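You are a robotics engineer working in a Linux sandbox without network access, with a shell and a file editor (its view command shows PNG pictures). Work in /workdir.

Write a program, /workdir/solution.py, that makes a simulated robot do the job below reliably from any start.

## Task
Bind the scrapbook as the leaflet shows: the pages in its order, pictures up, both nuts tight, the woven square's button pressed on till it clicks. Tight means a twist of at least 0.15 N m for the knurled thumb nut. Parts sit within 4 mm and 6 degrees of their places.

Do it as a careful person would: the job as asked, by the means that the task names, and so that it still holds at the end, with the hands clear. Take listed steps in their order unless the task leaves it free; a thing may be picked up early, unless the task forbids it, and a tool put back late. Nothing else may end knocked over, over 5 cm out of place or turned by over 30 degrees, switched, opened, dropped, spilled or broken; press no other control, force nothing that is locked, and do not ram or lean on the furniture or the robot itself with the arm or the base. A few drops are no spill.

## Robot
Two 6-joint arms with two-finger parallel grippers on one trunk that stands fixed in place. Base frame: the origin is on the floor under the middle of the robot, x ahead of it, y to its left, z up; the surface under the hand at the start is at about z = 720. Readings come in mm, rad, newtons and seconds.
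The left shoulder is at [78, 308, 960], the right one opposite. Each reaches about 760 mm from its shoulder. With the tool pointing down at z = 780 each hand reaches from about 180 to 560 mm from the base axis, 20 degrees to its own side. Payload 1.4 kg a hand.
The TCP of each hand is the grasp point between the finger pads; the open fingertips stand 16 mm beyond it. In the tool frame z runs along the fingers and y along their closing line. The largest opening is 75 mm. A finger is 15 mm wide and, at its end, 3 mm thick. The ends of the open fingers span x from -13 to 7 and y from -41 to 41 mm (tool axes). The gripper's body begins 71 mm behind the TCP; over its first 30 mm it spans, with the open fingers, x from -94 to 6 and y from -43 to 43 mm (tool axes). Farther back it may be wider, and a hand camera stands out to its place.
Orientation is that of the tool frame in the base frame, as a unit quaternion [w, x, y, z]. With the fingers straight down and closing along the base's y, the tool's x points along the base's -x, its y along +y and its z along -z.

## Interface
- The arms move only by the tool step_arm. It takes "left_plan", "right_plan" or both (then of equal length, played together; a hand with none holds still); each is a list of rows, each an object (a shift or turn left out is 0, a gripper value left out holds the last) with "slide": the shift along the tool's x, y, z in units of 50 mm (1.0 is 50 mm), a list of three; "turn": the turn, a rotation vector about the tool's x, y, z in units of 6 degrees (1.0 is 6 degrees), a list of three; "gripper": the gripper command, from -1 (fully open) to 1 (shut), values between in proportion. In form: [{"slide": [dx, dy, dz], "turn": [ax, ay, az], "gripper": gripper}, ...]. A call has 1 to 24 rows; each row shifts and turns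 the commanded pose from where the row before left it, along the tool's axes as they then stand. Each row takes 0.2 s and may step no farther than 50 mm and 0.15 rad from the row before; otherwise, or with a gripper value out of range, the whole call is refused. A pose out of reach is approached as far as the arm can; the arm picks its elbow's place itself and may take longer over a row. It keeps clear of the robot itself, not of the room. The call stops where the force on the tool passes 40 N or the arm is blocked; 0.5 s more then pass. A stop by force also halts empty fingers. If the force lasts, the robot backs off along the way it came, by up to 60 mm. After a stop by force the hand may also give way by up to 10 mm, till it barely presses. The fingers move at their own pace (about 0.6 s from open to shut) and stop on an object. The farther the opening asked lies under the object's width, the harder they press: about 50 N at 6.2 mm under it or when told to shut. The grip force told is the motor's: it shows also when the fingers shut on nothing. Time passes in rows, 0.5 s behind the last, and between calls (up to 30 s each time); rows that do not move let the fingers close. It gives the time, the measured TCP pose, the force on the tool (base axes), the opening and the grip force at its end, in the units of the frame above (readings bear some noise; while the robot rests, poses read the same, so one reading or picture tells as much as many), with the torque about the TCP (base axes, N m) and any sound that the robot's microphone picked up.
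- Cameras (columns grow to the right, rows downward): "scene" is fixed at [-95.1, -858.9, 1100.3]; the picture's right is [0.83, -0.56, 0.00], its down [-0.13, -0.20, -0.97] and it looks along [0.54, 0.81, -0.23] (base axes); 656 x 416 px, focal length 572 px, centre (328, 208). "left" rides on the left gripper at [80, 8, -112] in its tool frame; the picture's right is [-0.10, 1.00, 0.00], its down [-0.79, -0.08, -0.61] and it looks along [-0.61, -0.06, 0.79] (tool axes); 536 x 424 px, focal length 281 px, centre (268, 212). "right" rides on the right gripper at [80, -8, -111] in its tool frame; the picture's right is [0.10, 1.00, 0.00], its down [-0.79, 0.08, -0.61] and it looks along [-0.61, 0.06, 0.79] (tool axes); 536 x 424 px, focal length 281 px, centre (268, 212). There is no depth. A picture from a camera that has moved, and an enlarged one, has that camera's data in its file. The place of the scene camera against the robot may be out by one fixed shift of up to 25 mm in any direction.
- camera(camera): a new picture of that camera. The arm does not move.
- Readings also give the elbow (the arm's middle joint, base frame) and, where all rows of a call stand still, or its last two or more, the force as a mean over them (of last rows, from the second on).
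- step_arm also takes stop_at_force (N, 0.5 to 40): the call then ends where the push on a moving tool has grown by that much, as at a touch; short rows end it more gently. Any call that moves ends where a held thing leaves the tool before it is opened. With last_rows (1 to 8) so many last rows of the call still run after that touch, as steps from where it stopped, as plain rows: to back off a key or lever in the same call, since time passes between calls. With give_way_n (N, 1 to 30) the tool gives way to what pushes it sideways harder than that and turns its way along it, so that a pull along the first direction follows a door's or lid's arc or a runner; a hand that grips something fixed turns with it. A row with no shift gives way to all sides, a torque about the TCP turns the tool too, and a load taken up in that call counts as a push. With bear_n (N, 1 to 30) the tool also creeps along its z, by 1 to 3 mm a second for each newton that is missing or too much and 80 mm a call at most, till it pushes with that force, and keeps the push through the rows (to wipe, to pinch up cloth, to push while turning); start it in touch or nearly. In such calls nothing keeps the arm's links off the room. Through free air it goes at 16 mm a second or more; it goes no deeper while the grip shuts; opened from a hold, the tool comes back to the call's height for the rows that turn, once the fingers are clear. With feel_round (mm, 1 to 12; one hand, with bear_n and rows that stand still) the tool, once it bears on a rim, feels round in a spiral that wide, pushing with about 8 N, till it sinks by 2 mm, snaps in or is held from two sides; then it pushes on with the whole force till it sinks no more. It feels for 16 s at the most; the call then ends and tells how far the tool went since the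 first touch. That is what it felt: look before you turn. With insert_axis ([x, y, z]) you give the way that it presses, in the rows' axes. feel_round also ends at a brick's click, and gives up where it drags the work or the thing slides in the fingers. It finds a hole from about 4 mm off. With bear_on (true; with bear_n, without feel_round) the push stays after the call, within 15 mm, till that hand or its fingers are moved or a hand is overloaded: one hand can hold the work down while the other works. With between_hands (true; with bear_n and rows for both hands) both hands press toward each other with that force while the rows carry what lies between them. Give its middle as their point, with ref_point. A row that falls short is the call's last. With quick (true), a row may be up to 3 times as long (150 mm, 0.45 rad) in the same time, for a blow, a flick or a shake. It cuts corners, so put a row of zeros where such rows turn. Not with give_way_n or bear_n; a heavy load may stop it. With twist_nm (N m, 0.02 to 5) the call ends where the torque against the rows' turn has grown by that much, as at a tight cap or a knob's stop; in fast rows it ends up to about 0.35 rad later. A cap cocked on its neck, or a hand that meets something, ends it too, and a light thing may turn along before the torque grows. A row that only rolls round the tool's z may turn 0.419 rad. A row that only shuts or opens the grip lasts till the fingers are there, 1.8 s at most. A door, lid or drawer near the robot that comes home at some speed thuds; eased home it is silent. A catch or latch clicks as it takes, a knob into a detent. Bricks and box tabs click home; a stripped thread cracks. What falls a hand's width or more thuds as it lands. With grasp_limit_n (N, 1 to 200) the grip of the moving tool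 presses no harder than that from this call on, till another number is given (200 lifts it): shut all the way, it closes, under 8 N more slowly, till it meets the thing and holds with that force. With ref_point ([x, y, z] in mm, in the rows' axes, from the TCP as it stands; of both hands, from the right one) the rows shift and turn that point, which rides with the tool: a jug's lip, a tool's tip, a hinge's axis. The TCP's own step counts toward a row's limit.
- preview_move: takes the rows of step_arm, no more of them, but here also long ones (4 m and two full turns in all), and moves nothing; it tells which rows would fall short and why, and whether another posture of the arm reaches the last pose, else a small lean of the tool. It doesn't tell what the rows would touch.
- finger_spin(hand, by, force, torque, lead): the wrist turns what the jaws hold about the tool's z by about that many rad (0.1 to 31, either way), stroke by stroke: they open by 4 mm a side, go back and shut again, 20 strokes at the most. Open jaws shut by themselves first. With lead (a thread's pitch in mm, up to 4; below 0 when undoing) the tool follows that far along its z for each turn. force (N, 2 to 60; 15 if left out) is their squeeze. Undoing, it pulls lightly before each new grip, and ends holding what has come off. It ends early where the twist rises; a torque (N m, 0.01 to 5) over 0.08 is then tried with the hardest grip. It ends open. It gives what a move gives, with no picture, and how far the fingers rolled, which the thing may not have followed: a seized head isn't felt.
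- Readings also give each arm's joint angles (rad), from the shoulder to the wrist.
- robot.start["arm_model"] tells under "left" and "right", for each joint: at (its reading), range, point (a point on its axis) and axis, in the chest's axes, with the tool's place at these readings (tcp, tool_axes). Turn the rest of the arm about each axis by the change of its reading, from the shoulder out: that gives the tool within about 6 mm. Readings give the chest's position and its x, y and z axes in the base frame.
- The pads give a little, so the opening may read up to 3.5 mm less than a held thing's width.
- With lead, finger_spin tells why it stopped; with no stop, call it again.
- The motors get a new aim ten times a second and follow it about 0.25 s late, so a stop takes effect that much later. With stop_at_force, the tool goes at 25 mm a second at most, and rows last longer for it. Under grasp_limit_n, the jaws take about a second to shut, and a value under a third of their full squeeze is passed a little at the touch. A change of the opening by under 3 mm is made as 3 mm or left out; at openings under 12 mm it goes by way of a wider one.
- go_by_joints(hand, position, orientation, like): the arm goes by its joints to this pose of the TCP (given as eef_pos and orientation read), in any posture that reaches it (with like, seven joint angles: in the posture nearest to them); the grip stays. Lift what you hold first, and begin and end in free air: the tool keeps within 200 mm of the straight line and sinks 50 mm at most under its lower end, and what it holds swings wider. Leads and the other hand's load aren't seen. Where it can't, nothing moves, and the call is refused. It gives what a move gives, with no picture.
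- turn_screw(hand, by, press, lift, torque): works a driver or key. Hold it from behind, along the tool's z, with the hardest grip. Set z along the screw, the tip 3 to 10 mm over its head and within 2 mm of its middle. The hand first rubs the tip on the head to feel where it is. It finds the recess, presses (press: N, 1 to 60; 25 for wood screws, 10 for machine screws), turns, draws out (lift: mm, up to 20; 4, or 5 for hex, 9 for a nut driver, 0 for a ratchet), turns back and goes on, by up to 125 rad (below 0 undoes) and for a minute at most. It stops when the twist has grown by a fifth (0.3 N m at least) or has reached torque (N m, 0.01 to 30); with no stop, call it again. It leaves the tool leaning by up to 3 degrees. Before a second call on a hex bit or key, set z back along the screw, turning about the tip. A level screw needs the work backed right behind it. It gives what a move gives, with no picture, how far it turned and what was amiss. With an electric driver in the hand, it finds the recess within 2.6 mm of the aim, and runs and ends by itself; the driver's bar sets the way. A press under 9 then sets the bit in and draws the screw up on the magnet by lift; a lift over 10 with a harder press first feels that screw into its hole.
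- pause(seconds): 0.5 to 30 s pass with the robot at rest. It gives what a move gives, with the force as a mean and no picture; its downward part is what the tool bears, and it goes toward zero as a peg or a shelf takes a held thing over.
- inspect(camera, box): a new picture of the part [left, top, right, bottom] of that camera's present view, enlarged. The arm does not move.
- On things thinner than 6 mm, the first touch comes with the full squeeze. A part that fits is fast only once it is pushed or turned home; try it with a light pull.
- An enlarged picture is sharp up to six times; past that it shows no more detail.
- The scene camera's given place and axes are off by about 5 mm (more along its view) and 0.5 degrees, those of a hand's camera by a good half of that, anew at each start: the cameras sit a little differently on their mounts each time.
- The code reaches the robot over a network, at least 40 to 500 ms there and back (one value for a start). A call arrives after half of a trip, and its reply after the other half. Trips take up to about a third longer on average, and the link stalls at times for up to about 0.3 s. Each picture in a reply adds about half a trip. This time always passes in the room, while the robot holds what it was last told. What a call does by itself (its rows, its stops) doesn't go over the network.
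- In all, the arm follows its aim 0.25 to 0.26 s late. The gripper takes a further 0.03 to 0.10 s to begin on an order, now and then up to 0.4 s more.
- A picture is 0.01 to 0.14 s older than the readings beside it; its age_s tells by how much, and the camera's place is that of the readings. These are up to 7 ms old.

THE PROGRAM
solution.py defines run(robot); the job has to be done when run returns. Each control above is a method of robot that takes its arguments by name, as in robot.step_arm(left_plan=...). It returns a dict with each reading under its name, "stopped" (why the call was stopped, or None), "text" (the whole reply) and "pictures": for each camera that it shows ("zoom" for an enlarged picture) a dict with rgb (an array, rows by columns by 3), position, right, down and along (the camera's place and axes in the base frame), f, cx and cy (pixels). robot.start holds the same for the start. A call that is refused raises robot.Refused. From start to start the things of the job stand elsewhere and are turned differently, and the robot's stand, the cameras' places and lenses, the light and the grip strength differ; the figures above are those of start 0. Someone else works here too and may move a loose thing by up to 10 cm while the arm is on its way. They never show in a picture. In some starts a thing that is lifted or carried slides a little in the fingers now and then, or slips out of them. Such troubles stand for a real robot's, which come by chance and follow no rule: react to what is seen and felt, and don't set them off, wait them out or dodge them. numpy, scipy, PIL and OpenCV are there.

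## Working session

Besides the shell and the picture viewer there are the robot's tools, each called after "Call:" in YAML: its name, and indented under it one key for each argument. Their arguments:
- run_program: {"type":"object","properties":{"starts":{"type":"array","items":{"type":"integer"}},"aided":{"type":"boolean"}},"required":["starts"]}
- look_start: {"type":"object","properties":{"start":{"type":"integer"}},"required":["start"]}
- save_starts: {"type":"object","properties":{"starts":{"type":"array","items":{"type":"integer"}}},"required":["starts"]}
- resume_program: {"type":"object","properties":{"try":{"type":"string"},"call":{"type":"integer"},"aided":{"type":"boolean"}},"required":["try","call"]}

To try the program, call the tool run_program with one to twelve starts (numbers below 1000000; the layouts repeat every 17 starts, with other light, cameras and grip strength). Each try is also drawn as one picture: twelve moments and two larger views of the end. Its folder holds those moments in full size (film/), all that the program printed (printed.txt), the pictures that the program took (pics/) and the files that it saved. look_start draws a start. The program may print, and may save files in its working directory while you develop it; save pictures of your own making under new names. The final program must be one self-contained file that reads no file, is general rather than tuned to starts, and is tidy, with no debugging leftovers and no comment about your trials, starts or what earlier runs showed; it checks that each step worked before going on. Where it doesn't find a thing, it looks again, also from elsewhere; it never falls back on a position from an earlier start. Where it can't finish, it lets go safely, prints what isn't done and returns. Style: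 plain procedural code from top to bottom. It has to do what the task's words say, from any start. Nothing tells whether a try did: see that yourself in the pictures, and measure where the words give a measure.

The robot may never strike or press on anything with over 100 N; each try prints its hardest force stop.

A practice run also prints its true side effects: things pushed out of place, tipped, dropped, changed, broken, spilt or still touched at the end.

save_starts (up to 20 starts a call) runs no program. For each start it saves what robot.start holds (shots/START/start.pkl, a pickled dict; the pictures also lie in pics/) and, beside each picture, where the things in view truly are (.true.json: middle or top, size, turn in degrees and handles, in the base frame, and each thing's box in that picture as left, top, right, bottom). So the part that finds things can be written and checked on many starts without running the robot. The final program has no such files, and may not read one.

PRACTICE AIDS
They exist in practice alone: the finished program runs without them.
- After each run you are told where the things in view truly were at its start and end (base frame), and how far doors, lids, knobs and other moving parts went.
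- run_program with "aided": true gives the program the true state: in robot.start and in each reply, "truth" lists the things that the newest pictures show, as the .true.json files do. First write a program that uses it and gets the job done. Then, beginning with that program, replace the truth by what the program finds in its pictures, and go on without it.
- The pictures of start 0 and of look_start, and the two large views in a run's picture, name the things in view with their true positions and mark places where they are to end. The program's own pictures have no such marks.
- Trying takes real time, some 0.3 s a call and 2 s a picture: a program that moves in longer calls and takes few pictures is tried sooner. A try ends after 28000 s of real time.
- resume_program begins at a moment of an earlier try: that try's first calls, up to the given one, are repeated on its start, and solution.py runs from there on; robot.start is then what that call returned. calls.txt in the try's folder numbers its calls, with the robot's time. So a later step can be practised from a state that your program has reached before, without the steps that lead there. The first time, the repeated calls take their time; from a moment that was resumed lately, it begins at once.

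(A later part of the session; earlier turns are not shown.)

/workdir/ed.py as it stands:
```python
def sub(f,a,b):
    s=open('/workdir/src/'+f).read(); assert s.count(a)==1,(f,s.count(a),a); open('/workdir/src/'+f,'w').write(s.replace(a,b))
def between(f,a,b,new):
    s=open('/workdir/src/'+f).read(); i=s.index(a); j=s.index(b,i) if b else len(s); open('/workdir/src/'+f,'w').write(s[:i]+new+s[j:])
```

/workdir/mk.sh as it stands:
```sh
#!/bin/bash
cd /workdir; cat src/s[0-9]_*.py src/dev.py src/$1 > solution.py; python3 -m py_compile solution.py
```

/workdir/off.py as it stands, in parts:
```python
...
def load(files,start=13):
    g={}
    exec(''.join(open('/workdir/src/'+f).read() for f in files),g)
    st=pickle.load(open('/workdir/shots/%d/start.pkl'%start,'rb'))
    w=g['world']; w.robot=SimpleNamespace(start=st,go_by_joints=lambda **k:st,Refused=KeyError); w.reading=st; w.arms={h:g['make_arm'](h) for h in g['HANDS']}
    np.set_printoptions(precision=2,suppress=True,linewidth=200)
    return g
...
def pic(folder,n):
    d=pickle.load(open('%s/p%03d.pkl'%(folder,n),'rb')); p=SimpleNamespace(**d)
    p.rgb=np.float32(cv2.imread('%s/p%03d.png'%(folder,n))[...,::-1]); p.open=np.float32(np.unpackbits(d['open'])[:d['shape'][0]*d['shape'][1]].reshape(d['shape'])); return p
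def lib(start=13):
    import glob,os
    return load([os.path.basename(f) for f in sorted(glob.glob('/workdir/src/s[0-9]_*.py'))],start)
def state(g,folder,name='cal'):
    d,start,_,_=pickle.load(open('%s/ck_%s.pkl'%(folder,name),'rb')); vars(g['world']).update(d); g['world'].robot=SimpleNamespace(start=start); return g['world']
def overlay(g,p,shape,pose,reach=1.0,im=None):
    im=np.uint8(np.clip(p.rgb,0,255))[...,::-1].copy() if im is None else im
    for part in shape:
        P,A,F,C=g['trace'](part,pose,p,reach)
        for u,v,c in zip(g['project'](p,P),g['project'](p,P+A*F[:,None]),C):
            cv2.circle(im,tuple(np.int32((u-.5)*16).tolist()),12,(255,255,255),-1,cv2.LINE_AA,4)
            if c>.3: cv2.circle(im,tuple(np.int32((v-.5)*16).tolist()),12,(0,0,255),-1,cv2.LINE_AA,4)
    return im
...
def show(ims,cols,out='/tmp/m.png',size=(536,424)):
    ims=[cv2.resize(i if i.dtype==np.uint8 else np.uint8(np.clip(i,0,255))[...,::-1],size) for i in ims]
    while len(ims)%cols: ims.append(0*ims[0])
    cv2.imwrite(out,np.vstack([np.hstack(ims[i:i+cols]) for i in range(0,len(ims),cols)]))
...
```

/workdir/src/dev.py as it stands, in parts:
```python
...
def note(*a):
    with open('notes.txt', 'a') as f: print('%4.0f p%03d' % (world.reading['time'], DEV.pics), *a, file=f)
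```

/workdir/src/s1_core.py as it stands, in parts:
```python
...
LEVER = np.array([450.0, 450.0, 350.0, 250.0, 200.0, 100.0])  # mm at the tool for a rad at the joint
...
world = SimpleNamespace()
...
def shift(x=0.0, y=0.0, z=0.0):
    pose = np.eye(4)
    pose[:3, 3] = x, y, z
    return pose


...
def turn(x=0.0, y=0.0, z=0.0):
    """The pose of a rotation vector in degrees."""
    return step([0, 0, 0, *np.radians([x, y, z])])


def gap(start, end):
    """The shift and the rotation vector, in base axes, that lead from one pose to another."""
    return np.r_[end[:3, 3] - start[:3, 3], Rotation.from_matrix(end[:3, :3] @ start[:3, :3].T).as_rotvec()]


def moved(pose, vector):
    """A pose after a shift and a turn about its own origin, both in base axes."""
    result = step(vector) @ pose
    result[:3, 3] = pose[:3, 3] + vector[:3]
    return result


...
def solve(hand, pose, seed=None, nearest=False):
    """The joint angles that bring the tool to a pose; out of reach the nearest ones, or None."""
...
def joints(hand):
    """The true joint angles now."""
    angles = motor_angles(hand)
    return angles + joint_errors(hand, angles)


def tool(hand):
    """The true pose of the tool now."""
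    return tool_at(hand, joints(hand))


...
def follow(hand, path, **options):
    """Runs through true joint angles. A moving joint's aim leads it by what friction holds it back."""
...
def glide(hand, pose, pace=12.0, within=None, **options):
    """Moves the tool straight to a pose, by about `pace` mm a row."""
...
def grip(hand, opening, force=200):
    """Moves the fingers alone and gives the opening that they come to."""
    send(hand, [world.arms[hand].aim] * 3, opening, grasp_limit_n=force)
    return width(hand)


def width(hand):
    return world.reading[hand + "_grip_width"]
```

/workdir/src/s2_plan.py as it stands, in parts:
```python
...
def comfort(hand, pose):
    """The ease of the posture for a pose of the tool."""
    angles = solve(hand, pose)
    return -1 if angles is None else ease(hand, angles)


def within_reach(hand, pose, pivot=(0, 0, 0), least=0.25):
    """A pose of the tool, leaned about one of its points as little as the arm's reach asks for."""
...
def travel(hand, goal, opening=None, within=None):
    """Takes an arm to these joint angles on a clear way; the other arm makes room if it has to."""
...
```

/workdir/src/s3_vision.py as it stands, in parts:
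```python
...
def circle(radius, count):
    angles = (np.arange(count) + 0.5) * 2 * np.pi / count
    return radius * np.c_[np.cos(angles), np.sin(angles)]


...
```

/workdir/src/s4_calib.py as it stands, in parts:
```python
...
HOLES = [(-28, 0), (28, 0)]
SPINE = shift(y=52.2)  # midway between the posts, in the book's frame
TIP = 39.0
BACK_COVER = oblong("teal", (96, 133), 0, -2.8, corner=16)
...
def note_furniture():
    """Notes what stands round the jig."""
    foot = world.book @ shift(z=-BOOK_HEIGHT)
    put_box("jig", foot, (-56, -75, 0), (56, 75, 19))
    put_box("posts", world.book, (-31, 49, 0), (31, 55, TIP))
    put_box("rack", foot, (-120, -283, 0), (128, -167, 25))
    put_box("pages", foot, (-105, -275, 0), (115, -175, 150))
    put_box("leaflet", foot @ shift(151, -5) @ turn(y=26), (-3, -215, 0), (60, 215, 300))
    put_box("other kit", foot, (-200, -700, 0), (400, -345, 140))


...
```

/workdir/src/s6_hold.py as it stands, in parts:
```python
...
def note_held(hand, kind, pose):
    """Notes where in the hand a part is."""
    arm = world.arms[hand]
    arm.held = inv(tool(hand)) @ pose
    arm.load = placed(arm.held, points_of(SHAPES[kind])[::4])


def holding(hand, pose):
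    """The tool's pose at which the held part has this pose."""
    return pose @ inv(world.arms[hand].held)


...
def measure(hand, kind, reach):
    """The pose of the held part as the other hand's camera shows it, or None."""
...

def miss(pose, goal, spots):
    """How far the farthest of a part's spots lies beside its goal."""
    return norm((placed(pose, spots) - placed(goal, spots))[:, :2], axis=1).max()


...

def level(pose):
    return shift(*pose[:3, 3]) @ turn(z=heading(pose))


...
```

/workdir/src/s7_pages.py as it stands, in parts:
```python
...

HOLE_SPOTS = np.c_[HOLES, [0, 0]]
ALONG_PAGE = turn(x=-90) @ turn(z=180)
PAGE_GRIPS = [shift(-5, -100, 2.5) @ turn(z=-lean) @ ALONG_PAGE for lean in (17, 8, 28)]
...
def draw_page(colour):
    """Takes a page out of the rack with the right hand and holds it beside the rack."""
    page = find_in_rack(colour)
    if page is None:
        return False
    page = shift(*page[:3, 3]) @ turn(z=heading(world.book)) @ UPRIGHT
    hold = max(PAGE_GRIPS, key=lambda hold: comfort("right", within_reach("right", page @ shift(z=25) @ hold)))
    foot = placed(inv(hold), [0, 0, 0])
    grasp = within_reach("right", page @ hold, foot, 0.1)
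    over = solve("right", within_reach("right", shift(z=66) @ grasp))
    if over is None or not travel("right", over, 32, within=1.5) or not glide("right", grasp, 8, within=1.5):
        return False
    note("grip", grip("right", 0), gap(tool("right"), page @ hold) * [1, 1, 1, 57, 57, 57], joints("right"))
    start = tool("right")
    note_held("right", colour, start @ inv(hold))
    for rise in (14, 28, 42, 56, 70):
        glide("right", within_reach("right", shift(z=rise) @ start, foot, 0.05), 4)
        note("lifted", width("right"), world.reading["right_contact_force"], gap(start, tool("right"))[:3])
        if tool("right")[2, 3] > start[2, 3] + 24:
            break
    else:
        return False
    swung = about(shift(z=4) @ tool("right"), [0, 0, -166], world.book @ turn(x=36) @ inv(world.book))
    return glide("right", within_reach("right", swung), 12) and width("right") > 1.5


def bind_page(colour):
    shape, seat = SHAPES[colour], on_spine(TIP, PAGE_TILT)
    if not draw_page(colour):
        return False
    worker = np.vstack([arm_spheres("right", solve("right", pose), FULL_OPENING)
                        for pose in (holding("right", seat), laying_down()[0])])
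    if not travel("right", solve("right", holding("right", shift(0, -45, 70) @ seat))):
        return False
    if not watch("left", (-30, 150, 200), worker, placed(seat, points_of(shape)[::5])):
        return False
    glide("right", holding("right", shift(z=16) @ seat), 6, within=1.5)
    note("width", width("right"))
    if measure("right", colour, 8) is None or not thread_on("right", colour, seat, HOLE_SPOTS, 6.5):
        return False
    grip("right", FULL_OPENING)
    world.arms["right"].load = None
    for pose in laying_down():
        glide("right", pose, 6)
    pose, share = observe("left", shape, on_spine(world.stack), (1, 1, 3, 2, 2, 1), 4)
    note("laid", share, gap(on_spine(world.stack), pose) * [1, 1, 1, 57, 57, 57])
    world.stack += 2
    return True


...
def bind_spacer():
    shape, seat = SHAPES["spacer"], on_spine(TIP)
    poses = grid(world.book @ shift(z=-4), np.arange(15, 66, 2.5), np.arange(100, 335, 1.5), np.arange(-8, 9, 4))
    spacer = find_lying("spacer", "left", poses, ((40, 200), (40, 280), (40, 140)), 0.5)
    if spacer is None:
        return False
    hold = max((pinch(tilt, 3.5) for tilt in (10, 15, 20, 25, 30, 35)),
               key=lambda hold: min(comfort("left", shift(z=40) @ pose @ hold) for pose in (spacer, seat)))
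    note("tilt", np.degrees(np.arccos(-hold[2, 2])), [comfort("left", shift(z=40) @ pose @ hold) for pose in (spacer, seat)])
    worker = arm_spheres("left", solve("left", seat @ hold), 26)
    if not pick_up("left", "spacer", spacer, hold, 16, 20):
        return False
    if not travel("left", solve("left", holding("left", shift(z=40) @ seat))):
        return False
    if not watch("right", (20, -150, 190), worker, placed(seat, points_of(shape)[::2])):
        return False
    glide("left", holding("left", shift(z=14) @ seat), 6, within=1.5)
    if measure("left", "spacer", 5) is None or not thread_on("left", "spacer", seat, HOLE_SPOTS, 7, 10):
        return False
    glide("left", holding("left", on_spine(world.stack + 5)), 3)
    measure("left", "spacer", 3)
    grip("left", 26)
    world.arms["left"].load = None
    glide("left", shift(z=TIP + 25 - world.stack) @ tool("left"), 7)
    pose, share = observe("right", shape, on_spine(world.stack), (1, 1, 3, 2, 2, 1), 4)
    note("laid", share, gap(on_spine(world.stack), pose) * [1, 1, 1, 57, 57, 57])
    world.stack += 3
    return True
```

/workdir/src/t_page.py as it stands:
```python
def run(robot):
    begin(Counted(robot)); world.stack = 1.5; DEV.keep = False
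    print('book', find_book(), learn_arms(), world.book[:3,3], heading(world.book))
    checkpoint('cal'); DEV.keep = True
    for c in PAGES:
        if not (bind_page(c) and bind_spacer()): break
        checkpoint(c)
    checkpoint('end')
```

```bash
cd /workdir && cut -c1-150 runs/021_start0/notes.txt; echo; cut -c1-200 runs/021_start16/notes.txt
```

```text
 159 p039 red score 0.99 share 0.81 [  73.94 -225.25   -0.88]
 177 p039 grip 3.9 [-0.3  -0.11 -0.1  -0.19 -0.12  0.1 ] [-0.2   0.63  1.56  1.02  1.28 -1.77]
 179 p039 lifted 3.9 [-0.4, -0.1, -1.1] [ 0.22 -0.8  11.83]
 181 p039 lifted 3.9 [0.7, 0.0, -1.5] [-0.27  0.06 25.78]
 197 p041 watch left eye [-20. 191. 298.] share 0.81 [-2.79 -0.22  0.58 -0.87  0.12 -0.25]
 204 p041 width 3.9
 204 p042   seen 0.94 [  4.91  -4.99  56.85 -25.18   0.51  -0.22] moved [ 4.91 -4.63  0.52]
 213 p043   seen 0.91 [ -2.46   0.65  41.77 -26.5    0.67   0.03] moved [ 0.01  0.59 -0.13]
 220 p044   seen 0.94 [ -0.34   0.49  42.53 -26.63  -0.25   0.23] moved [ 0.16  0.07 -0.1 ]
 227 p045   seen 0.94 [ -1.01   0.87  42.78 -26.44   0.05   0.21] moved [-0.7   0.89  0.22]
 229 p046   seen 0.94 [ -0.23   0.18  41.67 -26.79   0.     0.05] moved [-0.43  0.29 -0.5 ]
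 232 p047   seen 0.94 [  1.1    2.25  38.31 -25.77  -0.34   0.08] moved [ 0.94 -0.29  1.02]
 232 p047   down 0 [-0.4 -0.5  2.2]
 236 p048   seen 0.95 [ -0.46   0.59  41.78 -26.5   -0.08   0.03] moved [-0.34  0.61 -0.56]
 244 p049   seen 0.94 [ -0.76   0.24  42.14 -26.45   0.41   0.09] moved [-0.28 -0.09 -0.24]
 251 p050   seen 0.94 [ -0.8    0.05  42.81 -26.55   0.3    0.07] moved [0.39 0.03 0.57]
 259 p051   seen 0.95 [ -0.99   0.28  42.58 -26.42  -0.15   0.2 ] moved [-0.09  0.38 -0.06]
 262 p052   seen 0.91 [  0.45   0.91  38.2  -25.96   0.14  -0.07] moved [ 0.47 -0.45  0.46]
 262 p052   down 1 [-1.1 -1.9  2.2]
 265 p053   seen 0.94 [  0.5   -0.97  41.44 -26.68  -0.06  -0.11] moved [ 0.79 -1.43 -1.36]
 270 p054   seen 0.94 [  0.38  -0.11  43.02 -26.48  -0.17  -0.09] moved [ 0.01 -0.03  0.55]
 273 p055   seen 0.93 [  0.16   0.93  38.24 -25.73   0.06  -0.03] moved [-0.29  0.52  0.7 ]
 273 p055   down 2 [-1.2 -1.3  2.3]
 278 p056   seen 0.94 [ -0.19  -0.43  42.43 -26.45  -0.02  -0.16] moved [ 0.26 -0.43 -0.44]
 281 p057   seen 0.93 [ -0.32   1.15  37.38 -25.85  -0.16   0.09] moved [-0.03  0.03  0.22]
 281 p057   down 3 [-1.8 -0.9  1.9]
 286 p058   seen 0.93 [  0.04   0.06  41.76 -26.62   0.02   0.07] moved [-0.    0.2  -0.46]
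 289 p059   seen 0.93 [ -0.36   1.17  38.24 -25.88  -0.19   0.19] moved [-0.52  0.91  0.52]
 289 p059   down 4 [-0.2 -1.6  2.8]
 297 p060   seen 0.94 [  0.02  -0.08  42.76 -26.36  -0.02   0.14] moved [-0.36  0.05 -0.88]
 300 p061   seen 0.94 [  0.54   0.07  37.34 -26.28   0.56  -0.19] moved [ 0.81 -0.62  1.01]
 300 p061   down 5 [-0.6 -1.5  2.1]
 304 p062   seen 0.93 [ -0.47  -0.48  41.49 -26.43   0.08   0.05] moved [-0.46 -0.64 -0.83]
 307 p063   seen 0.94 [  0.1    0.08  36.4  -26.34  -0.    -0.04] moved [0.43 0.39 0.8 ]
 307 p063   down 6 [-1.  -2.8  2.4]
 310 p064   seen 0.94 [ -0.47  -0.17  41.48 -26.33   0.25   0.01] moved [-0.37 -0.2  -1.17]
 313 p065   seen 0.90 [  0.7   -0.83  33.2  -26.89   0.04  -0.18] moved [0.61 0.15 0.66]
 313 p065   down 7 [-0.2 -1.3  2.1]
 326 p066 laid 0.8695652173913043 [ 1.28  0.36  1.35  0.91 -0.08  0.99]
 336 p068 spacer score 1.00 share 0.88 [ 44.07 215.29  -3.08   0.01  -0.12   0.87]
 336 p068 tilt 25.000000000000004 [1.0, 1.0]
 348 p070   near 0.78 [ 0.77  0.5  -0.33 -0.01  0.02  0.12]
 360 p070   grip 15.1 19.1 [ 0.01 -0.54 -0.48]
 371 p072 watch right eye [ -42. -228.  220.] share 0.59 [-1.04  1.14  0.11  0.34  0.13  0.43]
 375 p073   seen 0.48 [-0.1   3.66 52.65 -9.25 -0.56 -0.19] moved [ 0.02  3.3  -0.59]
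 383 p074   seen 0.50 [ -0.02  -0.35  41.88 -10.31   0.1    0.01] moved [-0.26 -0.15 -0.89]
 386 p075   seen 0.54 [  0.2    0.44  36.86 -10.68  -0.5   -0.76] moved [ 0.36  0.92 -0.15]
 386 p075   down 0 [-1.9  3.7  0.9]
 394 p076   seen 0.48 [-0.75 -0.21 39.96 -9.77 -0.04  0.04] moved [-1.48 -0.97 -1.53]
 401 p077   seen 0.59 [ -0.88  -0.33  42.25 -10.11   0.2   -0.04] moved [-0.77 -0.68  0.09]
 408 p078   seen 0.60 [ -0.11  -0.93  42.93 -10.17  -0.02  -0.17] moved [ 0.52 -0.02  1.1 ]
 416 p079   seen 0.58 [ 0.04 -0.48 43.09 -9.9   0.   -0.14] moved [-0.31 -0.81  0.09]
 419 p080   seen 0.54 [  0.23  -0.83  37.51 -10.15  -0.8   -1.14] moved [ 0.38 -0.13  0.67]
 419 p080   down 1 [0.  0.1 3.2]
 427 p081   seen 0.62 [-0.59  0.47 40.85 -9.69  0.03  0.02] moved [-0.52 -0.19 -0.5 ]
 434 p082   seen 0.60 [  0.05   0.33  42.49 -10.38   0.33   0.14] moved [0.53 0.19 0.05]
 438 p083   seen 0.61 [  0.04   2.04  36.74 -10.22  -0.41  -0.42] moved [ 1.45  2.   -0.01]
 438 p083   down 2 [-1.4  3.3  3.1]
 445 p084   seen 0.62 [-0.55  0.93 41.2  -9.79  0.13  0.05] moved [ 0.19  0.   -0.11]
 453 p085   seen 0.60 [-0.46 -0.1  41.57 -9.99  0.05  0.01] moved [-0.03 -0.26 -0.17]
 456 p086   seen 0.62 [-1.17  0.55 37.89 -9.97  0.32  0.43] moved [-0.15 -0.81  0.76]
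 456 p086   down 3 [-0.4  1.8  1.6]
 464 p087   seen 0.65 [-0.41  0.95 41.58 -9.7   0.34  0.14] moved [-0.77 -0.33 -1.05]
 471 p088   seen 0.61 [-0.21 -0.09 42.51 -9.95  0.03  0.09] moved [ 0.42 -0.05 -0.19]
 475 p089   seen 0.59 [  0.85  -0.83  37.61 -10.25  -0.19   0.36] moved [-0.06  0.41  1.06]
 475 p089   down 4 [0.6 0.6 2.8]
 483 p090   seen 0.61 [  0.83  -1.    42.58 -10.03  -0.07  -0.05] moved [ 0.72 -0.08 -0.06]
 487 p091   seen 0.58 [-1.   -0.16 41.54 -9.83  0.24 -0.06] moved [-1.13 -0.24 -1.36]
 494 p092   seen 0.63 [ 0.38 -0.2  43.91 -9.93 -0.25  0.03] moved [0.6  0.45 0.02]
 497 p093   seen 0.55 [  0.78  -0.    37.21 -10.08  -0.66  -0.54] moved [-0.27 -0.26  0.88]
 497 p093   down 5 [-0.3  0.2  2.4]
 505 p094   seen 0.62 [-0.74  0.61 40.91 -9.7  -0.01  0.01] moved [ 0.13 -0.09  0.11]
 512 p095   seen 0.64 [-1.65  0.64 41.86 -9.88  0.16  0.03] moved [-0.37 -0.28 -0.54]
 520 p096   seen 0.54 [  0.12  -0.91  43.08 -10.38  -0.21   0.01] moved [-0.72 -0.27 -0.5 ]
 527 p097   seen 0.61 [ 0.37 -0.25 43.34 -9.94 -0.07  0.07] moved [-0.21  0.01  0.51]
 530 p098   seen 0.55 [  1.19  -1.68  37.44 -10.33  -0.23   0.14] moved [ 0.6  -0.05  0.75]
 530 p098   down 6 [-1.4  1.1  3.2]
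 538 p099   seen 0.62 [ 0.94 -1.11 43.97 -9.99 -0.06 -0.11] moved [-0.08 -0.01 -0.21]
 546 p100   seen 0.59 [-1.03  0.61 41.05 -9.87  0.01 -0.27] moved [ 0.34 -0.48  0.04]
 554 p101   seen 0.62 [  0.28  -0.83  42.52 -10.32  -0.17   0.1 ] moved [-0.47 -0.3   0.11]
 555 p102   seen 0.60 [ -0.23   0.02  42.71 -10.05   0.03   0.18] moved [ 0.25 -0.14  0.13]
 558 p103   seen 0.57 [-0.4   0.96 36.81 -9.89 -0.14  0.17] moved [0.03 0.54 0.29]
 558 p103   down 7 [-0.8  2.8  2.5]

 132 p039 red score 0.98 share 0.81 [  73.92 -225.55    0.21]
 150 p039 grip 3.6 [-0.67  0.08  0.07  0.03  1.64 -0.21] [ 0.02  1.19  0.53  1.39  1.42 -1.56]
 152 p039 lifted 3.6 [3.4, 0.5, -4.3] [ 0.6  -0.29  1.3 ]
 154 p039 lifted 3.9 [-2.1, -0.3, -9.1] [-2.12 -0.92  1.  ]
 157 p039 lifted 3.9 [7.2, 0.5, -11.6] [-2.54  0.02  2.09]
 160 p039 lifted 3.9 [3.3, -0.1, -15.5] [-1.17 -0.77  4.74]
 164 p039 lifted 3.9 [8.3, 0.4, -18.1] [-3.26 -0.17  4.22]
```

```bash
cd /workdir && tail -45 runs/021_start3/notes.txt | cut -c1-150
```

```text
 447 p087   down 0 [0.9 0.5 0.5]
 458 p088   seen 0.38 [ -0.23  -1.18  21.27 -17.26  -0.05  -0.06] moved [-0.63 -0.38 -0.09]
 462 p089 laid 0.3925925925925926 [-0.27  0.04  1.39  0.36  0.04  0.04]
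 471 p091 yellow score 0.79 share 0.77 [ -11.84 -224.85   -1.6 ]
 485 p091 grip 3.8 [-0.86  0.1  -0.26  0.12  0.13 -0.05] [ 0.4   0.44  1.87  0.73  1.29 -1.18]
 487 p091 lifted 3.6 [0.0, 0.1, -1.7] [-0.03 -0.05 15.7 ]
 488 p091 lifted 3.6 [0.4, 0.5, -1.5] [-0.46 -0.01 30.12]
 504 p093 watch left eye [-78. 251. 265.] share 0.57 [ 1.02  3.47  0.75 -0.02  1.17  0.17]
 508 p093 width 3.6
 508 p094   seen 0.84 [ -0.56  -2.74  53.87 -26.41  -1.38  -0.31] moved [-1.14 -2.08 -0.49]
 512 p095   seen 0.94 [  0.67  -0.19  42.3  -26.65  -0.02  -0.09] moved [0.09 0.11 0.36]
 518 p096   seen 0.94 [ -1.05  -0.34  42.64 -26.51   0.24  -0.12] moved [ 0.99 -0.57 -0.37]
 523 p097   seen 0.93 [ -2.11  -0.13  40.95 -26.68   0.26   0.12] moved [-0.96  0.31 -0.07]
 525 p098   seen 0.95 [ -1.55   0.65  42.83 -26.37  -0.12   0.29] moved [-1.73  0.56 -0.25]
 527 p099   seen 0.93 [  2.79   2.01  37.09 -26.12  -0.73  -0.21] moved [0.02 0.58 0.69]
 527 p099   down 0 [-1.8 -0.7  2.1]
 530 p100   seen 0.95 [ -0.41   0.01  42.49 -26.47  -0.03  -0.05] moved [-0.23  0.03 -0.16]
 533 p101   seen 0.93 [  2.46   2.37  36.92 -26.16  -0.51  -0.  ] moved [ 0.4  -0.25  0.26]
 533 p101   down 1 [-1.7 -0.9  0.9]
 537 p102   seen 0.94 [ -0.56   0.41  42.82 -26.39   0.04   0.12] moved [-0.66  0.28 -0.03]
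 540 p103   seen 0.94 [  0.72  -0.31  42.72 -26.49  -0.03  -0.1 ] moved [ 0.5  -0.54  0.31]
 542 p104   seen 0.94 [  0.97  -0.43  42.66 -26.5   -0.11  -0.1 ] moved [ 0.65 -0.3  -0.23]
 546 p105   seen 0.94 [  0.87  -0.06  43.21 -26.4   -0.14  -0.08] moved [ 0.86 -0.68  0.41]
 549 p106   seen 0.94 [  2.19   2.36  36.93 -25.98  -0.7   -0.07] moved [0.09 0.37 0.1 ]
 549 p106   down 2 [-0.8 -1.4  3.3]
 551 p107   seen 0.95 [ -0.53   0.35  42.32 -26.32  -0.15  -0.05] moved [-1.18  0.31 -0.82]
 553 p108   seen 0.94 [  1.67   2.05  36.97 -26.17  -0.51   0.01] moved [-0.57  0.4   0.39]
 553 p108   down 3 [-1.  -0.3  1.8]
 556 p109   seen 0.95 [ -0.36   0.75  42.6  -26.3    0.01   0.15] moved [-0.36  0.26 -0.4 ]
 558 p110   seen 0.95 [ -0.39  -0.39  42.4  -26.54   0.27   0.05] moved [-0.01  0.02  0.04]
 561 p111   seen 0.95 [  1.77   1.72  36.99 -25.95  -0.68   0.07] moved [ 0.32 -0.08  0.37]
 561 p111   down 4 [-2.2 -1.4  2.8]
 567 p112   seen 0.94 [  1.24  -0.16  43.14 -26.38  -0.12  -0.14] moved [ 0.11 -0.81 -0.5 ]
 568 p113   seen 0.95 [  0.33  -0.56  42.22 -26.49   0.29  -0.08] moved [ 0.52 -0.4  -0.67]
 569 p114   seen 0.94 [  0.66  -0.55  42.95 -26.53  -0.25  -0.02] moved [ 0.93 -0.44  0.04]
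 572 p115   seen 0.94 [  0.12  -0.3   43.24 -26.42   0.1    0.04] moved [-0.22 -0.26  0.37]
 574 p116   seen 0.95 [  1.95   1.75  36.9  -26.11  -0.55  -0.01] moved [0.45 0.3  0.49]
 574 p116   down 5 [-0.8 -1.1  0.3]
 580 p117   seen 0.95 [ -0.6   -0.05  42.26 -26.42   0.08   0.06] moved [-0.56 -0.09 -0.57]
 582 p118   seen 0.92 [  2.85   1.54  37.02 -26.39  -0.42  -0.07] moved [-0.02  0.44  0.86]
 582 p118   down 6 [-1.  -1.   2.4]
 588 p119   seen 0.94 [ -1.28  -0.4   40.59 -26.65   0.4    0.09] moved [-1.04  0.59 -0.56]
 594 p120   seen 0.94 [  0.17   0.09  42.08 -26.6    0.04   0.07] moved [-0.61  0.72  0.44]
 596 p121   seen 0.94 [  1.31   1.24  37.14 -26.12  -0.67   0.06] moved [ 0.82 -0.39  0.18]
 596 p121   down 7 [-1.7  0.   2.7]
```

```bash
cd /workdir && cat > v1.py <<'E'
import sys
from off import *
g=lib(0); f=sys.argv[1]; ims=[]
for n in map(int,sys.argv[2:]):
    p=pic(f,n)
    try:
        shape,pose,poses,spread,reach,out=pickle.load(open('%s/f%03d.pkl'%(f,n),'rb')); p.pose=poses[0]
        im=overlay(g,p,shape,out[0])
    except FileNotFoundError: im=np.uint8(np.clip(p.rgb,0,255))[...,::-1].copy()
    cv2.putText(im,str(n),(5,15),0,.5,(0,255,255),1); ims.append(im)
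show(ims,min(3,len(ims)) if len(ims)!=4 else 2)
E
python3 v1.py runs/021_start0 41 52 61 72 89 93
```

```text
(no output)
```

View /tmp/m.png

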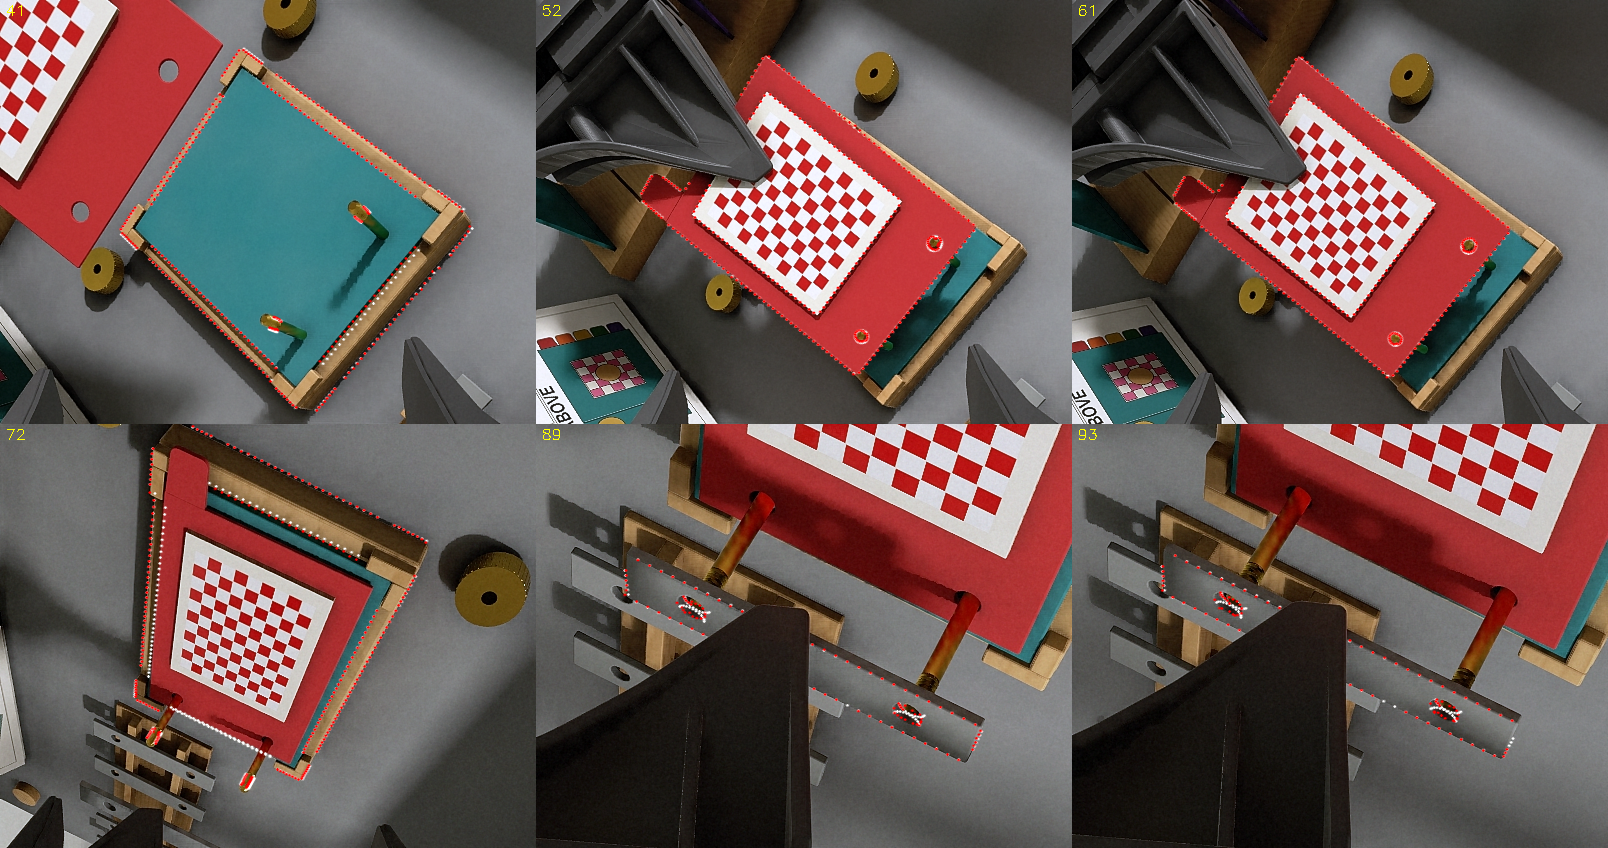

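```bash
cd /workdir && cat > v2.py <<'E'
import sys
from off import *
g=lib(0); f=sys.argv[1]; ims=[]; w=state(g,f,'cal')
for n in map(int,sys.argv[2:]):
    p=pic(f,n)
    shape,pose,poses,spread,reach,out=pickle.load(open('%s/f%03d.pkl'%(f,n),'rb')); p.pose=poses[0]
    im=np.uint8(np.clip(p.rgb*1.3,0,255))[...,::-1]
    for x in (-28,28):
        t=g['placed'](w.book,[[x,52.2,39],[x,52.2,36.5]]); uv=g['project'](p,t); c=uv[0]
        k=6; M=np.float32([[k,0,150-k*(c[0]-.5)],[0,k,150-k*(c[1]-.5)]])
        z=cv2.warpAffine(im,M,(300,300),flags=cv2.INTER_CUBIC)
        for u in uv: cv2.circle(z,tuple(np.int32((u-c)*k+150).tolist()),3,(255,255,0),-1)
        ring=g['project'](p,g['placed'](w.book,np.c_[g['circle'](2.5,24)+[x,52.2],np.full(24,36.5)]))
        for u in ring: cv2.circle(z,tuple(np.int32((u-c)*k+150).tolist()),1,(255,255,0),-1)
        cv2.putText(z,str(n),(5,15),0,.5,(0,255,255),1); ims.append(z)
show(ims,6,size=(260,260))
E
python3 v2.py runs/021_start0 41 52 55 61 63 65 72 89 93
```

```text
(no output)
```

View /tmp/m.png

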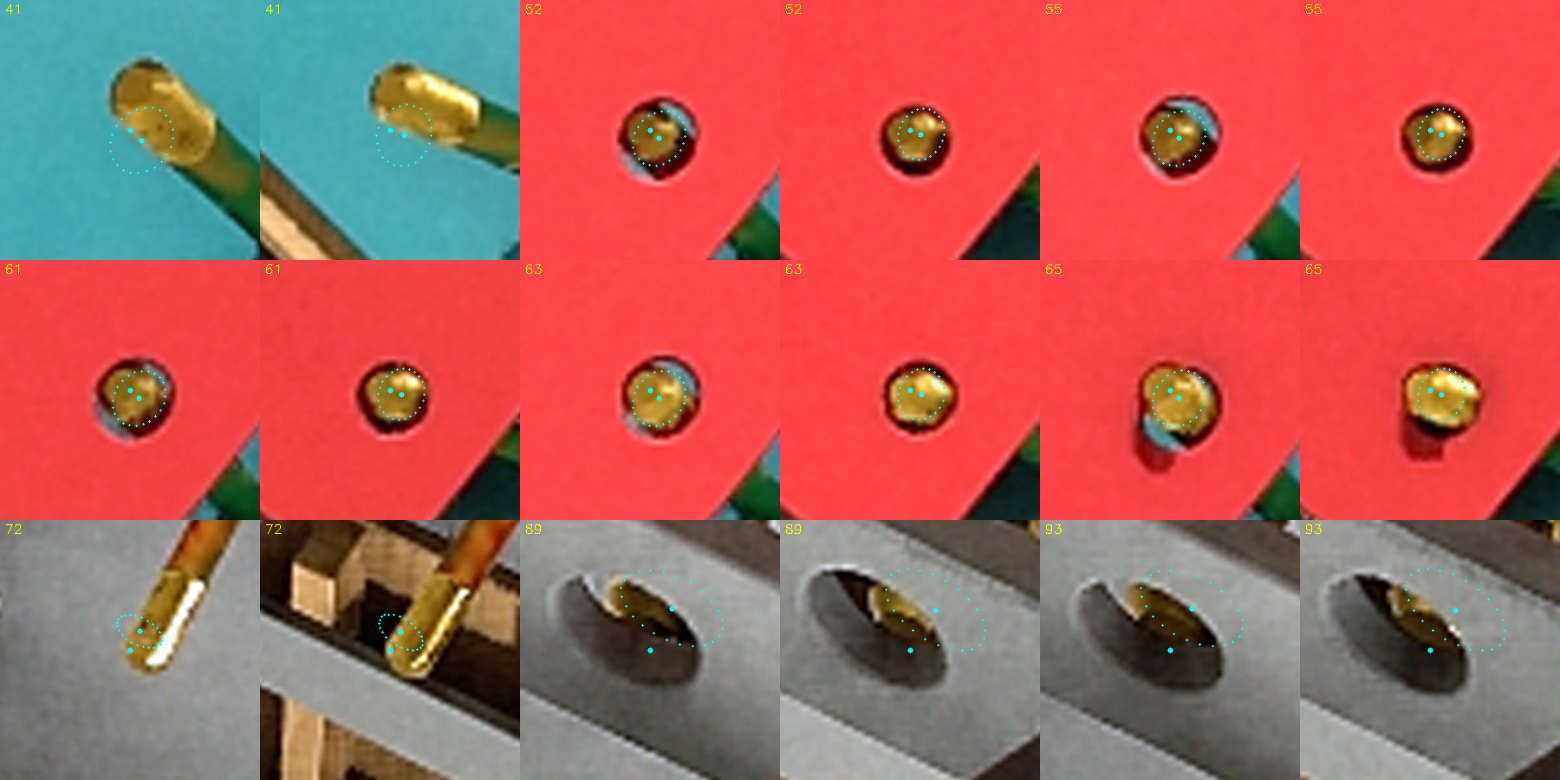

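```bash
cd /workdir
python3 - <<'E'
from ed import *
between('s6_hold.py','def miss(','def level(','''def dip(hand, pose, sink):
    """Lifts the tool and lowers it through a pose to `sink` mm below, every joint coming from the same side each time."""
    now = joints(hand)
    high, near, low = (solve(hand, shift(z=z) @ pose, now, True) for z in (11, 3.5, -sink))
    back = near - np.where(low >= near, 1, -1) * np.maximum(np.abs(near - high), 3 / LEVER)
    stops, rows = [now, high, back, back, near, near, low], [3, 1, 1, 4, 1, 7]
    return follow(hand, np.vstack([np.linspace(a, b, n + 1)[1:] for a, b, n in zip(stops, stops[1:], rows)]))


def thread_on(hand, kind, seat, sink, roll=0.0):
    """Lowers the held part from the pose `seat`, where it meets the tips, by `sink` mm onto them.

    Where it lands beside them, the next dip makes up for the miss. A part that has rolled in the fingers may stay
    so by `roll` degrees.
    """
    arm = world.arms[hand]
    search = np.vstack([[0, 0], [0, 0], [0, 0], circle(0.6, 5), circle(1.2, 7)[::-1]])
    for _ in range(3):
        glide(hand, holding(hand, shift(z=14) @ seat), 6, within=2)
        if measure(hand, kind, 8) is None or measure(hand, kind, 3) is None:
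            return False
        rolled = np.degrees(gap(np.eye(4), inv(seat) @ tool(hand) @ arm.held)[3])
        goal, held, lead = seat @ turn(x=np.clip(rolled, -roll, roll)), arm.held, np.zeros(6)
        for count, aside in enumerate(search):
            aim = shift(*aside) @ goal
            dip(hand, moved(aim, lead) @ inv(held), sink)
            pose = measure(hand, kind, 4)
            if pose is None:
                return False
            note("  dip", count, aside, lead[[0, 1, 5]] * [1, 1, 57], np.array(world.reading[hand + "_contact_force"]))
            if pose[2, 3] < seat[2, 3] - 2.5:
                return True
            if norm(gap(held, arm.held) * [1, 1, 1, 40, 40, 40]) > 5:
                break
            lead += gap(pose, aim) * [1, 1, 0, 0, 0, 1] * (0.9 if count == 0 else 0.55)
    return False


''')
sub('s4_calib.py','TIP = 39.0','TIP = 37.2')
sub('s4_calib.py','(31, 55, TIP))','(31, 55, 40))')
sub('s7_pages.py','HOLE_SPOTS = np.c_[HOLES, [0, 0]]\n','')
sub('s7_pages.py','''    glide("right", holding("right", shift(z=16) @ seat), 6, within=1.5)
    note("width", width("right"))
    if measure("right", colour, 8) is None or not thread_on("right", colour, seat, HOLE_SPOTS, 6.5):
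''','''    if not thread_on("right", colour, seat, 6.5):
''')
sub('s7_pages.py','''    glide("left", holding("left", shift(z=14) @ seat), 6, within=1.5)
    if measure("left", "spacer", 5) is None or not thread_on("left", "spacer", seat, HOLE_SPOTS, 7, 10):
''','''    if not thread_on("left", "spacer", seat, 7, 4):
''')
between('s7_pages.py','    hold = max(PAGE_GRIPS','    swung =','''    hold = max(PAGE_GRIPS, key=lambda hold: comfort("right", shift(-25, 0, 30) @ page @ hold))
    lifted = within_reach("right", shift(z=30) @ page @ hold, least=0.4)
    grasp, lean = shift(z=-30) @ lifted, norm(gap(lifted, page @ hold)[3:])
    over = solve("right", within_reach("right", shift(z=66) @ grasp))
    if over is None or not travel("right", over, 32, within=1.5) or not glide("right", grasp, 8, within=1.5):
        return False
    note("grip", np.degrees(lean), grip("right", 0, 8 if lean > 0.02 else 200), gap(tool("right"), page @ hold) * [1, 1, 1, 57, 57, 57], joints("right"))
    note_held("right", colour, tool("right") @ inv(hold))
    for rise in (10, 20, 30, 40, 50):
        glide("right", shift(z=rise) @ grasp, 4)
        note("lifted", width("right"), world.reading["right_contact_force"], gap(grasp, tool("right"))[:3])
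        if tool("right")[2, 3] > grasp[2, 3] + 25:
            break
    else:
        return False
    grip("right", 0)
''')
E
./mk.sh t_page.py
```

```text
(no output)
```

Call:
run_program:
  starts: [0,16,1,3]

```text
start 0: the program ran to its end; ended at 775 s after 349 calls; force stops 1, the hardest at 75 N; side effects: sb spacer2 is still touched; picture: runs/022_start0/film.png
truly, at the start (base frame, mm): red scrapbook page middle [466.0, -358.0, 797.0], turned 180.0 degrees; spine spacer middle [435.0, 170.0, 735.0], turned -91.0 degrees; orange scrapbook page middle [298.0, -358.0, 797.0], turned 180.0 degrees; spine spacer middle [435.0, 126.0, 735.0], turned -90.0 degrees; yellow scrapbook page middle [382.0, -358.0, 797.0], turned 180.0 degrees; spine spacer middle [435.0, 82.0, 735.0], turned -89.0 degrees; green scrapbook page middle [424.0, -358.0, 797.0], turned -180.0 degrees; spine spacer middle [435.0, 38.0, 735.0], turned -91.0 degrees; purple scrapbook page middle [340.0, -358.0, 797.0], turned -180.0 degrees; spine spacer middle [435.0, -6.0, 735.0], turned -90.0 degrees; scrapbook front cover middle [505.0, -358.0, 792.0], turned 180.0 degrees; woven square middle [320.0, 147.0, 737.0], turned -86.0 degrees; wooden button middle [560.0, 172.0, 725.0], turned -17.0 degrees; knurled thumb nut middle [311.0, -205.0, 726.0], turned 41.0 degrees; yellow bead middle [280.0, -563.0, 727.0], turned 0.0 degrees; yellow bead middle [280.0, -613.0, 727.0], turned 0.0 degrees
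truly, at the end (base frame, mm): red scrapbook page middle [396.0, -141.0, 742.0], turned -89.0 degrees; spine spacer middle [435.0, 170.0, 735.0], turned -91.0 degrees; orange scrapbook page middle [396.0, -142.0, 747.0], turned -89.0 degrees; spine spacer middle [394.0, -81.0, 743.0], turned -89.0 degrees; yellow scrapbook page middle [397.0, -142.0, 752.0], turned -89.0 degrees; spine spacer middle [302.0, 49.0, 732.0], turned -103.0 degrees; green scrapbook page middle [424.0, -358.0, 797.0], turned -180.0 degrees; spine spacer middle [435.0, 38.0, 735.0], turned -91.0 degrees; purple scrapbook page middle [340.0, -358.0, 797.0], turned -180.0 degrees; spine spacer middle [394.0, -81.0, 747.0], turned -88.0 degrees; scrapbook front cover middle [505.0, -358.0, 792.0], turned 180.0 degrees; woven square middle [320.0, 147.0, 737.0], turned -86.0 degrees; wooden button middle [560.0, 172.0, 725.0], turned -17.0 degrees; knurled thumb nut middle [311.0, -205.0, 726.0], turned 41.0 degrees; scrapbook back cover middle [395.0, -133.0, 756.0], turned -90.0 degrees; short stem middle [440.0, -498.0, 771.0], turned -90.0 degrees
book True True [ 386.83 -140.49  738.  ] -0.6976869249687987
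checkpoint cal call 66 pic 37 t 147
checkpoint red call 168 pic 75 t 378
checkpoint orange call 282 pic 117 t 628
checkpoint end call 349 pic 135 t 774

start 16: the program ran to its end; ended at 171 s after 94 calls; force stops 0; side effects: sb page0 is still touched; picture: runs/022_start16/film.png
truly, at the start (base frame, mm): red scrapbook page middle [566.0, -308.0, 797.0], turned 180.0 degrees; spine spacer middle [535.0, 220.0, 735.0], turned -91.0 degrees; orange scrapbook page middle [398.0, -308.0, 797.0], turned 180.0 degrees; spine spacer middle [535.0, 176.0, 735.0], turned -90.0 degrees; yellow scrapbook page middle [482.0, -308.0, 797.0], turned 180.0 degrees; spine spacer middle [535.0, 132.0, 735.0], turned -89.0 degrees; green scrapbook page middle [524.0, -308.0, 797.0], turned -180.0 degrees; spine spacer middle [535.0, 88.0, 735.0], turned -91.0 degrees; purple scrapbook page middle [440.0, -308.0, 797.0], turned -180.0 degrees; spine spacer middle [535.0, 44.0, 735.0], turned -90.0 degrees; scrapbook front cover middle [605.0, -308.0, 792.0], turned 180.0 degrees; woven square middle [421.0, 204.0, 737.0], turned -85.0 degrees; wooden button middle [374.0, 70.0, 725.0], turned -138.0 degrees; knurled thumb nut middle [572.0, -48.0, 726.0], turned 68.0 degrees; yellow bead middle [380.0, -563.0, 727.0], turned 0.0 degrees; yellow bead middle [380.0, -613.0, 727.0], turned 0.0 degrees
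truly, at the end (base frame, mm): red scrapbook page middle [565.0, -301.0, 804.0], turned 104.0 degrees; spine spacer middle [535.0, 220.0, 735.0], turned -91.0 degrees; orange scrapbook page middle [398.0, -308.0, 797.0], turned 180.0 degrees; spine spacer middle [535.0, 176.0, 735.0], turned -90.0 degrees; yellow scrapbook page middle [482.0, -308.0, 797.0], turned 180.0 degrees; spine spacer middle [535.0, 132.0, 735.0], turned -89.0 degrees; green scrapbook page middle [524.0, -308.0, 797.0], turned -180.0 degrees; spine spacer middle [535.0, 88.0, 735.0], turned -91.0 degrees; purple scrapbook page middle [440.0, -308.0, 797.0], turned -180.0 degrees; spine spacer middle [535.0, 44.0, 735.0], turned -90.0 degrees; scrapbook front cover middle [605.0, -308.0, 792.0], turned 180.0 degrees; woven square middle [421.0, 204.0, 737.0], turned -85.0 degrees; wooden button middle [374.0, 70.0, 725.0], turned -138.0 degrees; knurled thumb nut middle [384.0, -134.0, 726.0], turned -119.0 degrees; knurled thumb nut middle [572.0, -48.0, 726.0], turned 68.0 degrees; rose calyx middle [455.0, -455.0, 725.0], turned -90.0 degrees
book True True [511.14 -79.7  738.  ] 0.11708091643943963
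checkpoint cal call 68 pic 37 t 121
checkpoint end call 94 pic 39 t 171

start 1: the program ran to its end; ended at 868 s after 477 calls; force stops 0; side effects: none; picture: runs/022_start1/film.png
truly, at the start (base frame, mm): red scrapbook page middle [416.0, -308.0, 797.0], turned 180.0 degrees; spine spacer middle [385.0, 220.0, 735.0], turned -91.0 degrees; spine spacer middle [385.0, 176.0, 735.0], turned -90.0 degrees; yellow scrapbook page middle [332.0, -308.0, 797.0], turned -180.0 degrees; spine spacer middle [385.0, 132.0, 735.0], turned -89.0 degrees; green scrapbook page middle [374.0, -308.0, 797.0], turned -180.0 degrees; spine spacer middle [378.0, 81.0, 735.0], turned -92.0 degrees; purple scrapbook page middle [290.0, -308.0, 797.0], turned -180.0 degrees; spine spacer middle [385.0, 44.0, 735.0], turned -90.0 degrees; scrapbook front cover middle [455.0, -308.0, 792.0], turned -180.0 degrees; woven square middle [270.0, 197.0, 737.0], turned -86.0 degrees; wooden button middle [465.0, 230.0, 725.0], turned -165.0 degrees; knurled thumb nut middle [259.0, 16.0, 726.0], turned -52.0 degrees; knurled thumb nut middle [558.0, 247.0, 726.0], turned 136.0 degrees; scrapbook back cover middle [345.0, -83.0, 756.0], turned -90.0 degrees; scrapbook leaflet middle [593.0, -84.0, 853.0], turned -89.0 degrees
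truly, at the end (base frame, mm): red scrapbook page middle [345.0, -92.0, 742.0], turned -91.0 degrees; spine spacer middle [344.0, -32.0, 766.0], turned -90.0 degrees; orange scrapbook page middle [345.0, -93.0, 747.0], turned -91.0 degrees; spine spacer middle [345.0, -32.0, 742.0], turned -90.0 degrees; yellow scrapbook page middle [346.0, -92.0, 751.0], turned -90.0 degrees; spine spacer middle [367.0, -55.0, 755.0], turned -92.0 degrees; green scrapbook page middle [346.0, -92.0, 758.0], turned -90.0 degrees; spine spacer middle [344.0, -32.0, 761.0], turned -91.0 degrees; purple scrapbook page middle [345.0, -92.0, 763.0], turned -90.0 degrees; spine spacer middle [344.0, -31.0, 747.0], turned -90.0 degrees; scrapbook front cover middle [455.0, -308.0, 792.0], turned -180.0 degrees; woven square middle [270.0, 197.0, 737.0], turned -86.0 degrees; wooden button middle [465.0, 230.0, 725.0], turned -165.0 degrees; knurled thumb nut middle [259.0, 16.0, 726.0], turned -52.0 degrees; knurled thumb nut middle [558.0, 247.0, 726.0], turned 136.0 degrees; scrapbook back cover middle [345.0, -83.0, 756.0], turned -90.0 degrees
book True True [344.85 -78.01 738.  ] 0.3993239797672228
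checkpoint cal call 73 pic 38 t 136
checkpoint red call 131 pic 57 t 243
checkpoint orange call 259 pic 106 t 487
checkpoint yellow call 335 pic 126 t 614
checkpoint green call 404 pic 147 t 741
checkpoint purple call 477 pic 172 t 868
checkpoint end call 477 pic 172 t 868

start 3: the program ran to its end; ended at 536 s after 284 calls; force stops 0; side effects: sb spacer4 is still touched; picture: runs/022_start3/film.png
truly, at the start (base frame, mm): red scrapbook page middle [466.0, -158.0, 797.0], turned 180.0 degrees; spine spacer middle [435.0, 370.0, 735.0], turned -91.0 degrees; orange scrapbook page middle [298.0, -158.0, 797.0], turned 180.0 degrees; spine spacer middle [435.0, 326.0, 735.0], turned -90.0 degrees; yellow scrapbook page middle [382.0, -158.0, 797.0], turned 180.0 degrees; spine spacer middle [435.0, 282.0, 735.0], turned -89.0 degrees; green scrapbook page middle [424.0, -158.0, 797.0], turned -180.0 degrees; spine spacer middle [435.0, 238.0, 735.0], turned -91.0 degrees; purple scrapbook page middle [340.0, -158.0, 797.0], turned -180.0 degrees; spine spacer middle [435.0, 194.0, 735.0], turned -90.0 degrees; scrapbook front cover middle [505.0, -158.0, 792.0], turned 180.0 degrees; woven square middle [320.0, 347.0, 737.0], turned -86.0 degrees; wooden button middle [284.0, 265.0, 725.0], turned 137.0 degrees; knurled thumb nut middle [506.0, 179.0, 726.0], turned -129.0 degrees; knurled thumb nut middle [285.0, 16.0, 726.0], turned 92.0 degrees; long stem middle [440.0, -448.0, 791.0], turned -90.0 degrees
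truly, at the end (base frame, mm): red scrapbook page middle [396.0, 59.0, 742.0], turned -90.0 degrees; spine spacer middle [435.0, 370.0, 735.0], turned -91.0 degrees; orange scrapbook page middle [395.0, 59.0, 747.0], turned -89.0 degrees; spine spacer middle [395.0, 119.0, 747.0], turned -91.0 degrees; yellow scrapbook page middle [395.0, 59.0, 752.0], turned -90.0 degrees; green scrapbook page middle [424.0, -158.0, 797.0], turned -180.0 degrees; spine spacer middle [435.0, 238.0, 735.0], turned -91.0 degrees; purple scrapbook page middle [340.0, -158.0, 797.0], turned -180.0 degrees; spine spacer middle [393.0, 120.0, 788.0], turned -89.0 degrees; scrapbook front cover middle [505.0, -158.0, 792.0], turned 180.0 degrees; woven square middle [320.0, 347.0, 737.0], turned -86.0 degrees; wooden button middle [284.0, 265.0, 725.0], turned 137.0 degrees; knurled thumb nut middle [506.0, 179.0, 726.0], turned -129.0 degrees; knurled thumb nut middle [285.0, 16.0, 726.0], turned 92.0 degrees; scrapbook back cover middle [395.0, 67.0, 756.0], turned -90.0 degrees; scrapbook leaflet middle [639.0, 67.0, 853.0], turned -90.0 degrees
book True True [397.35  76.25 738.  ] 1.5115924368908167
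checkpoint cal call 72 pic 37 t 152
checkpoint red call 135 pic 57 t 266
checkpoint orange call 206 pic 83 t 397
checkpoint end call 284 pic 105 t 536
```

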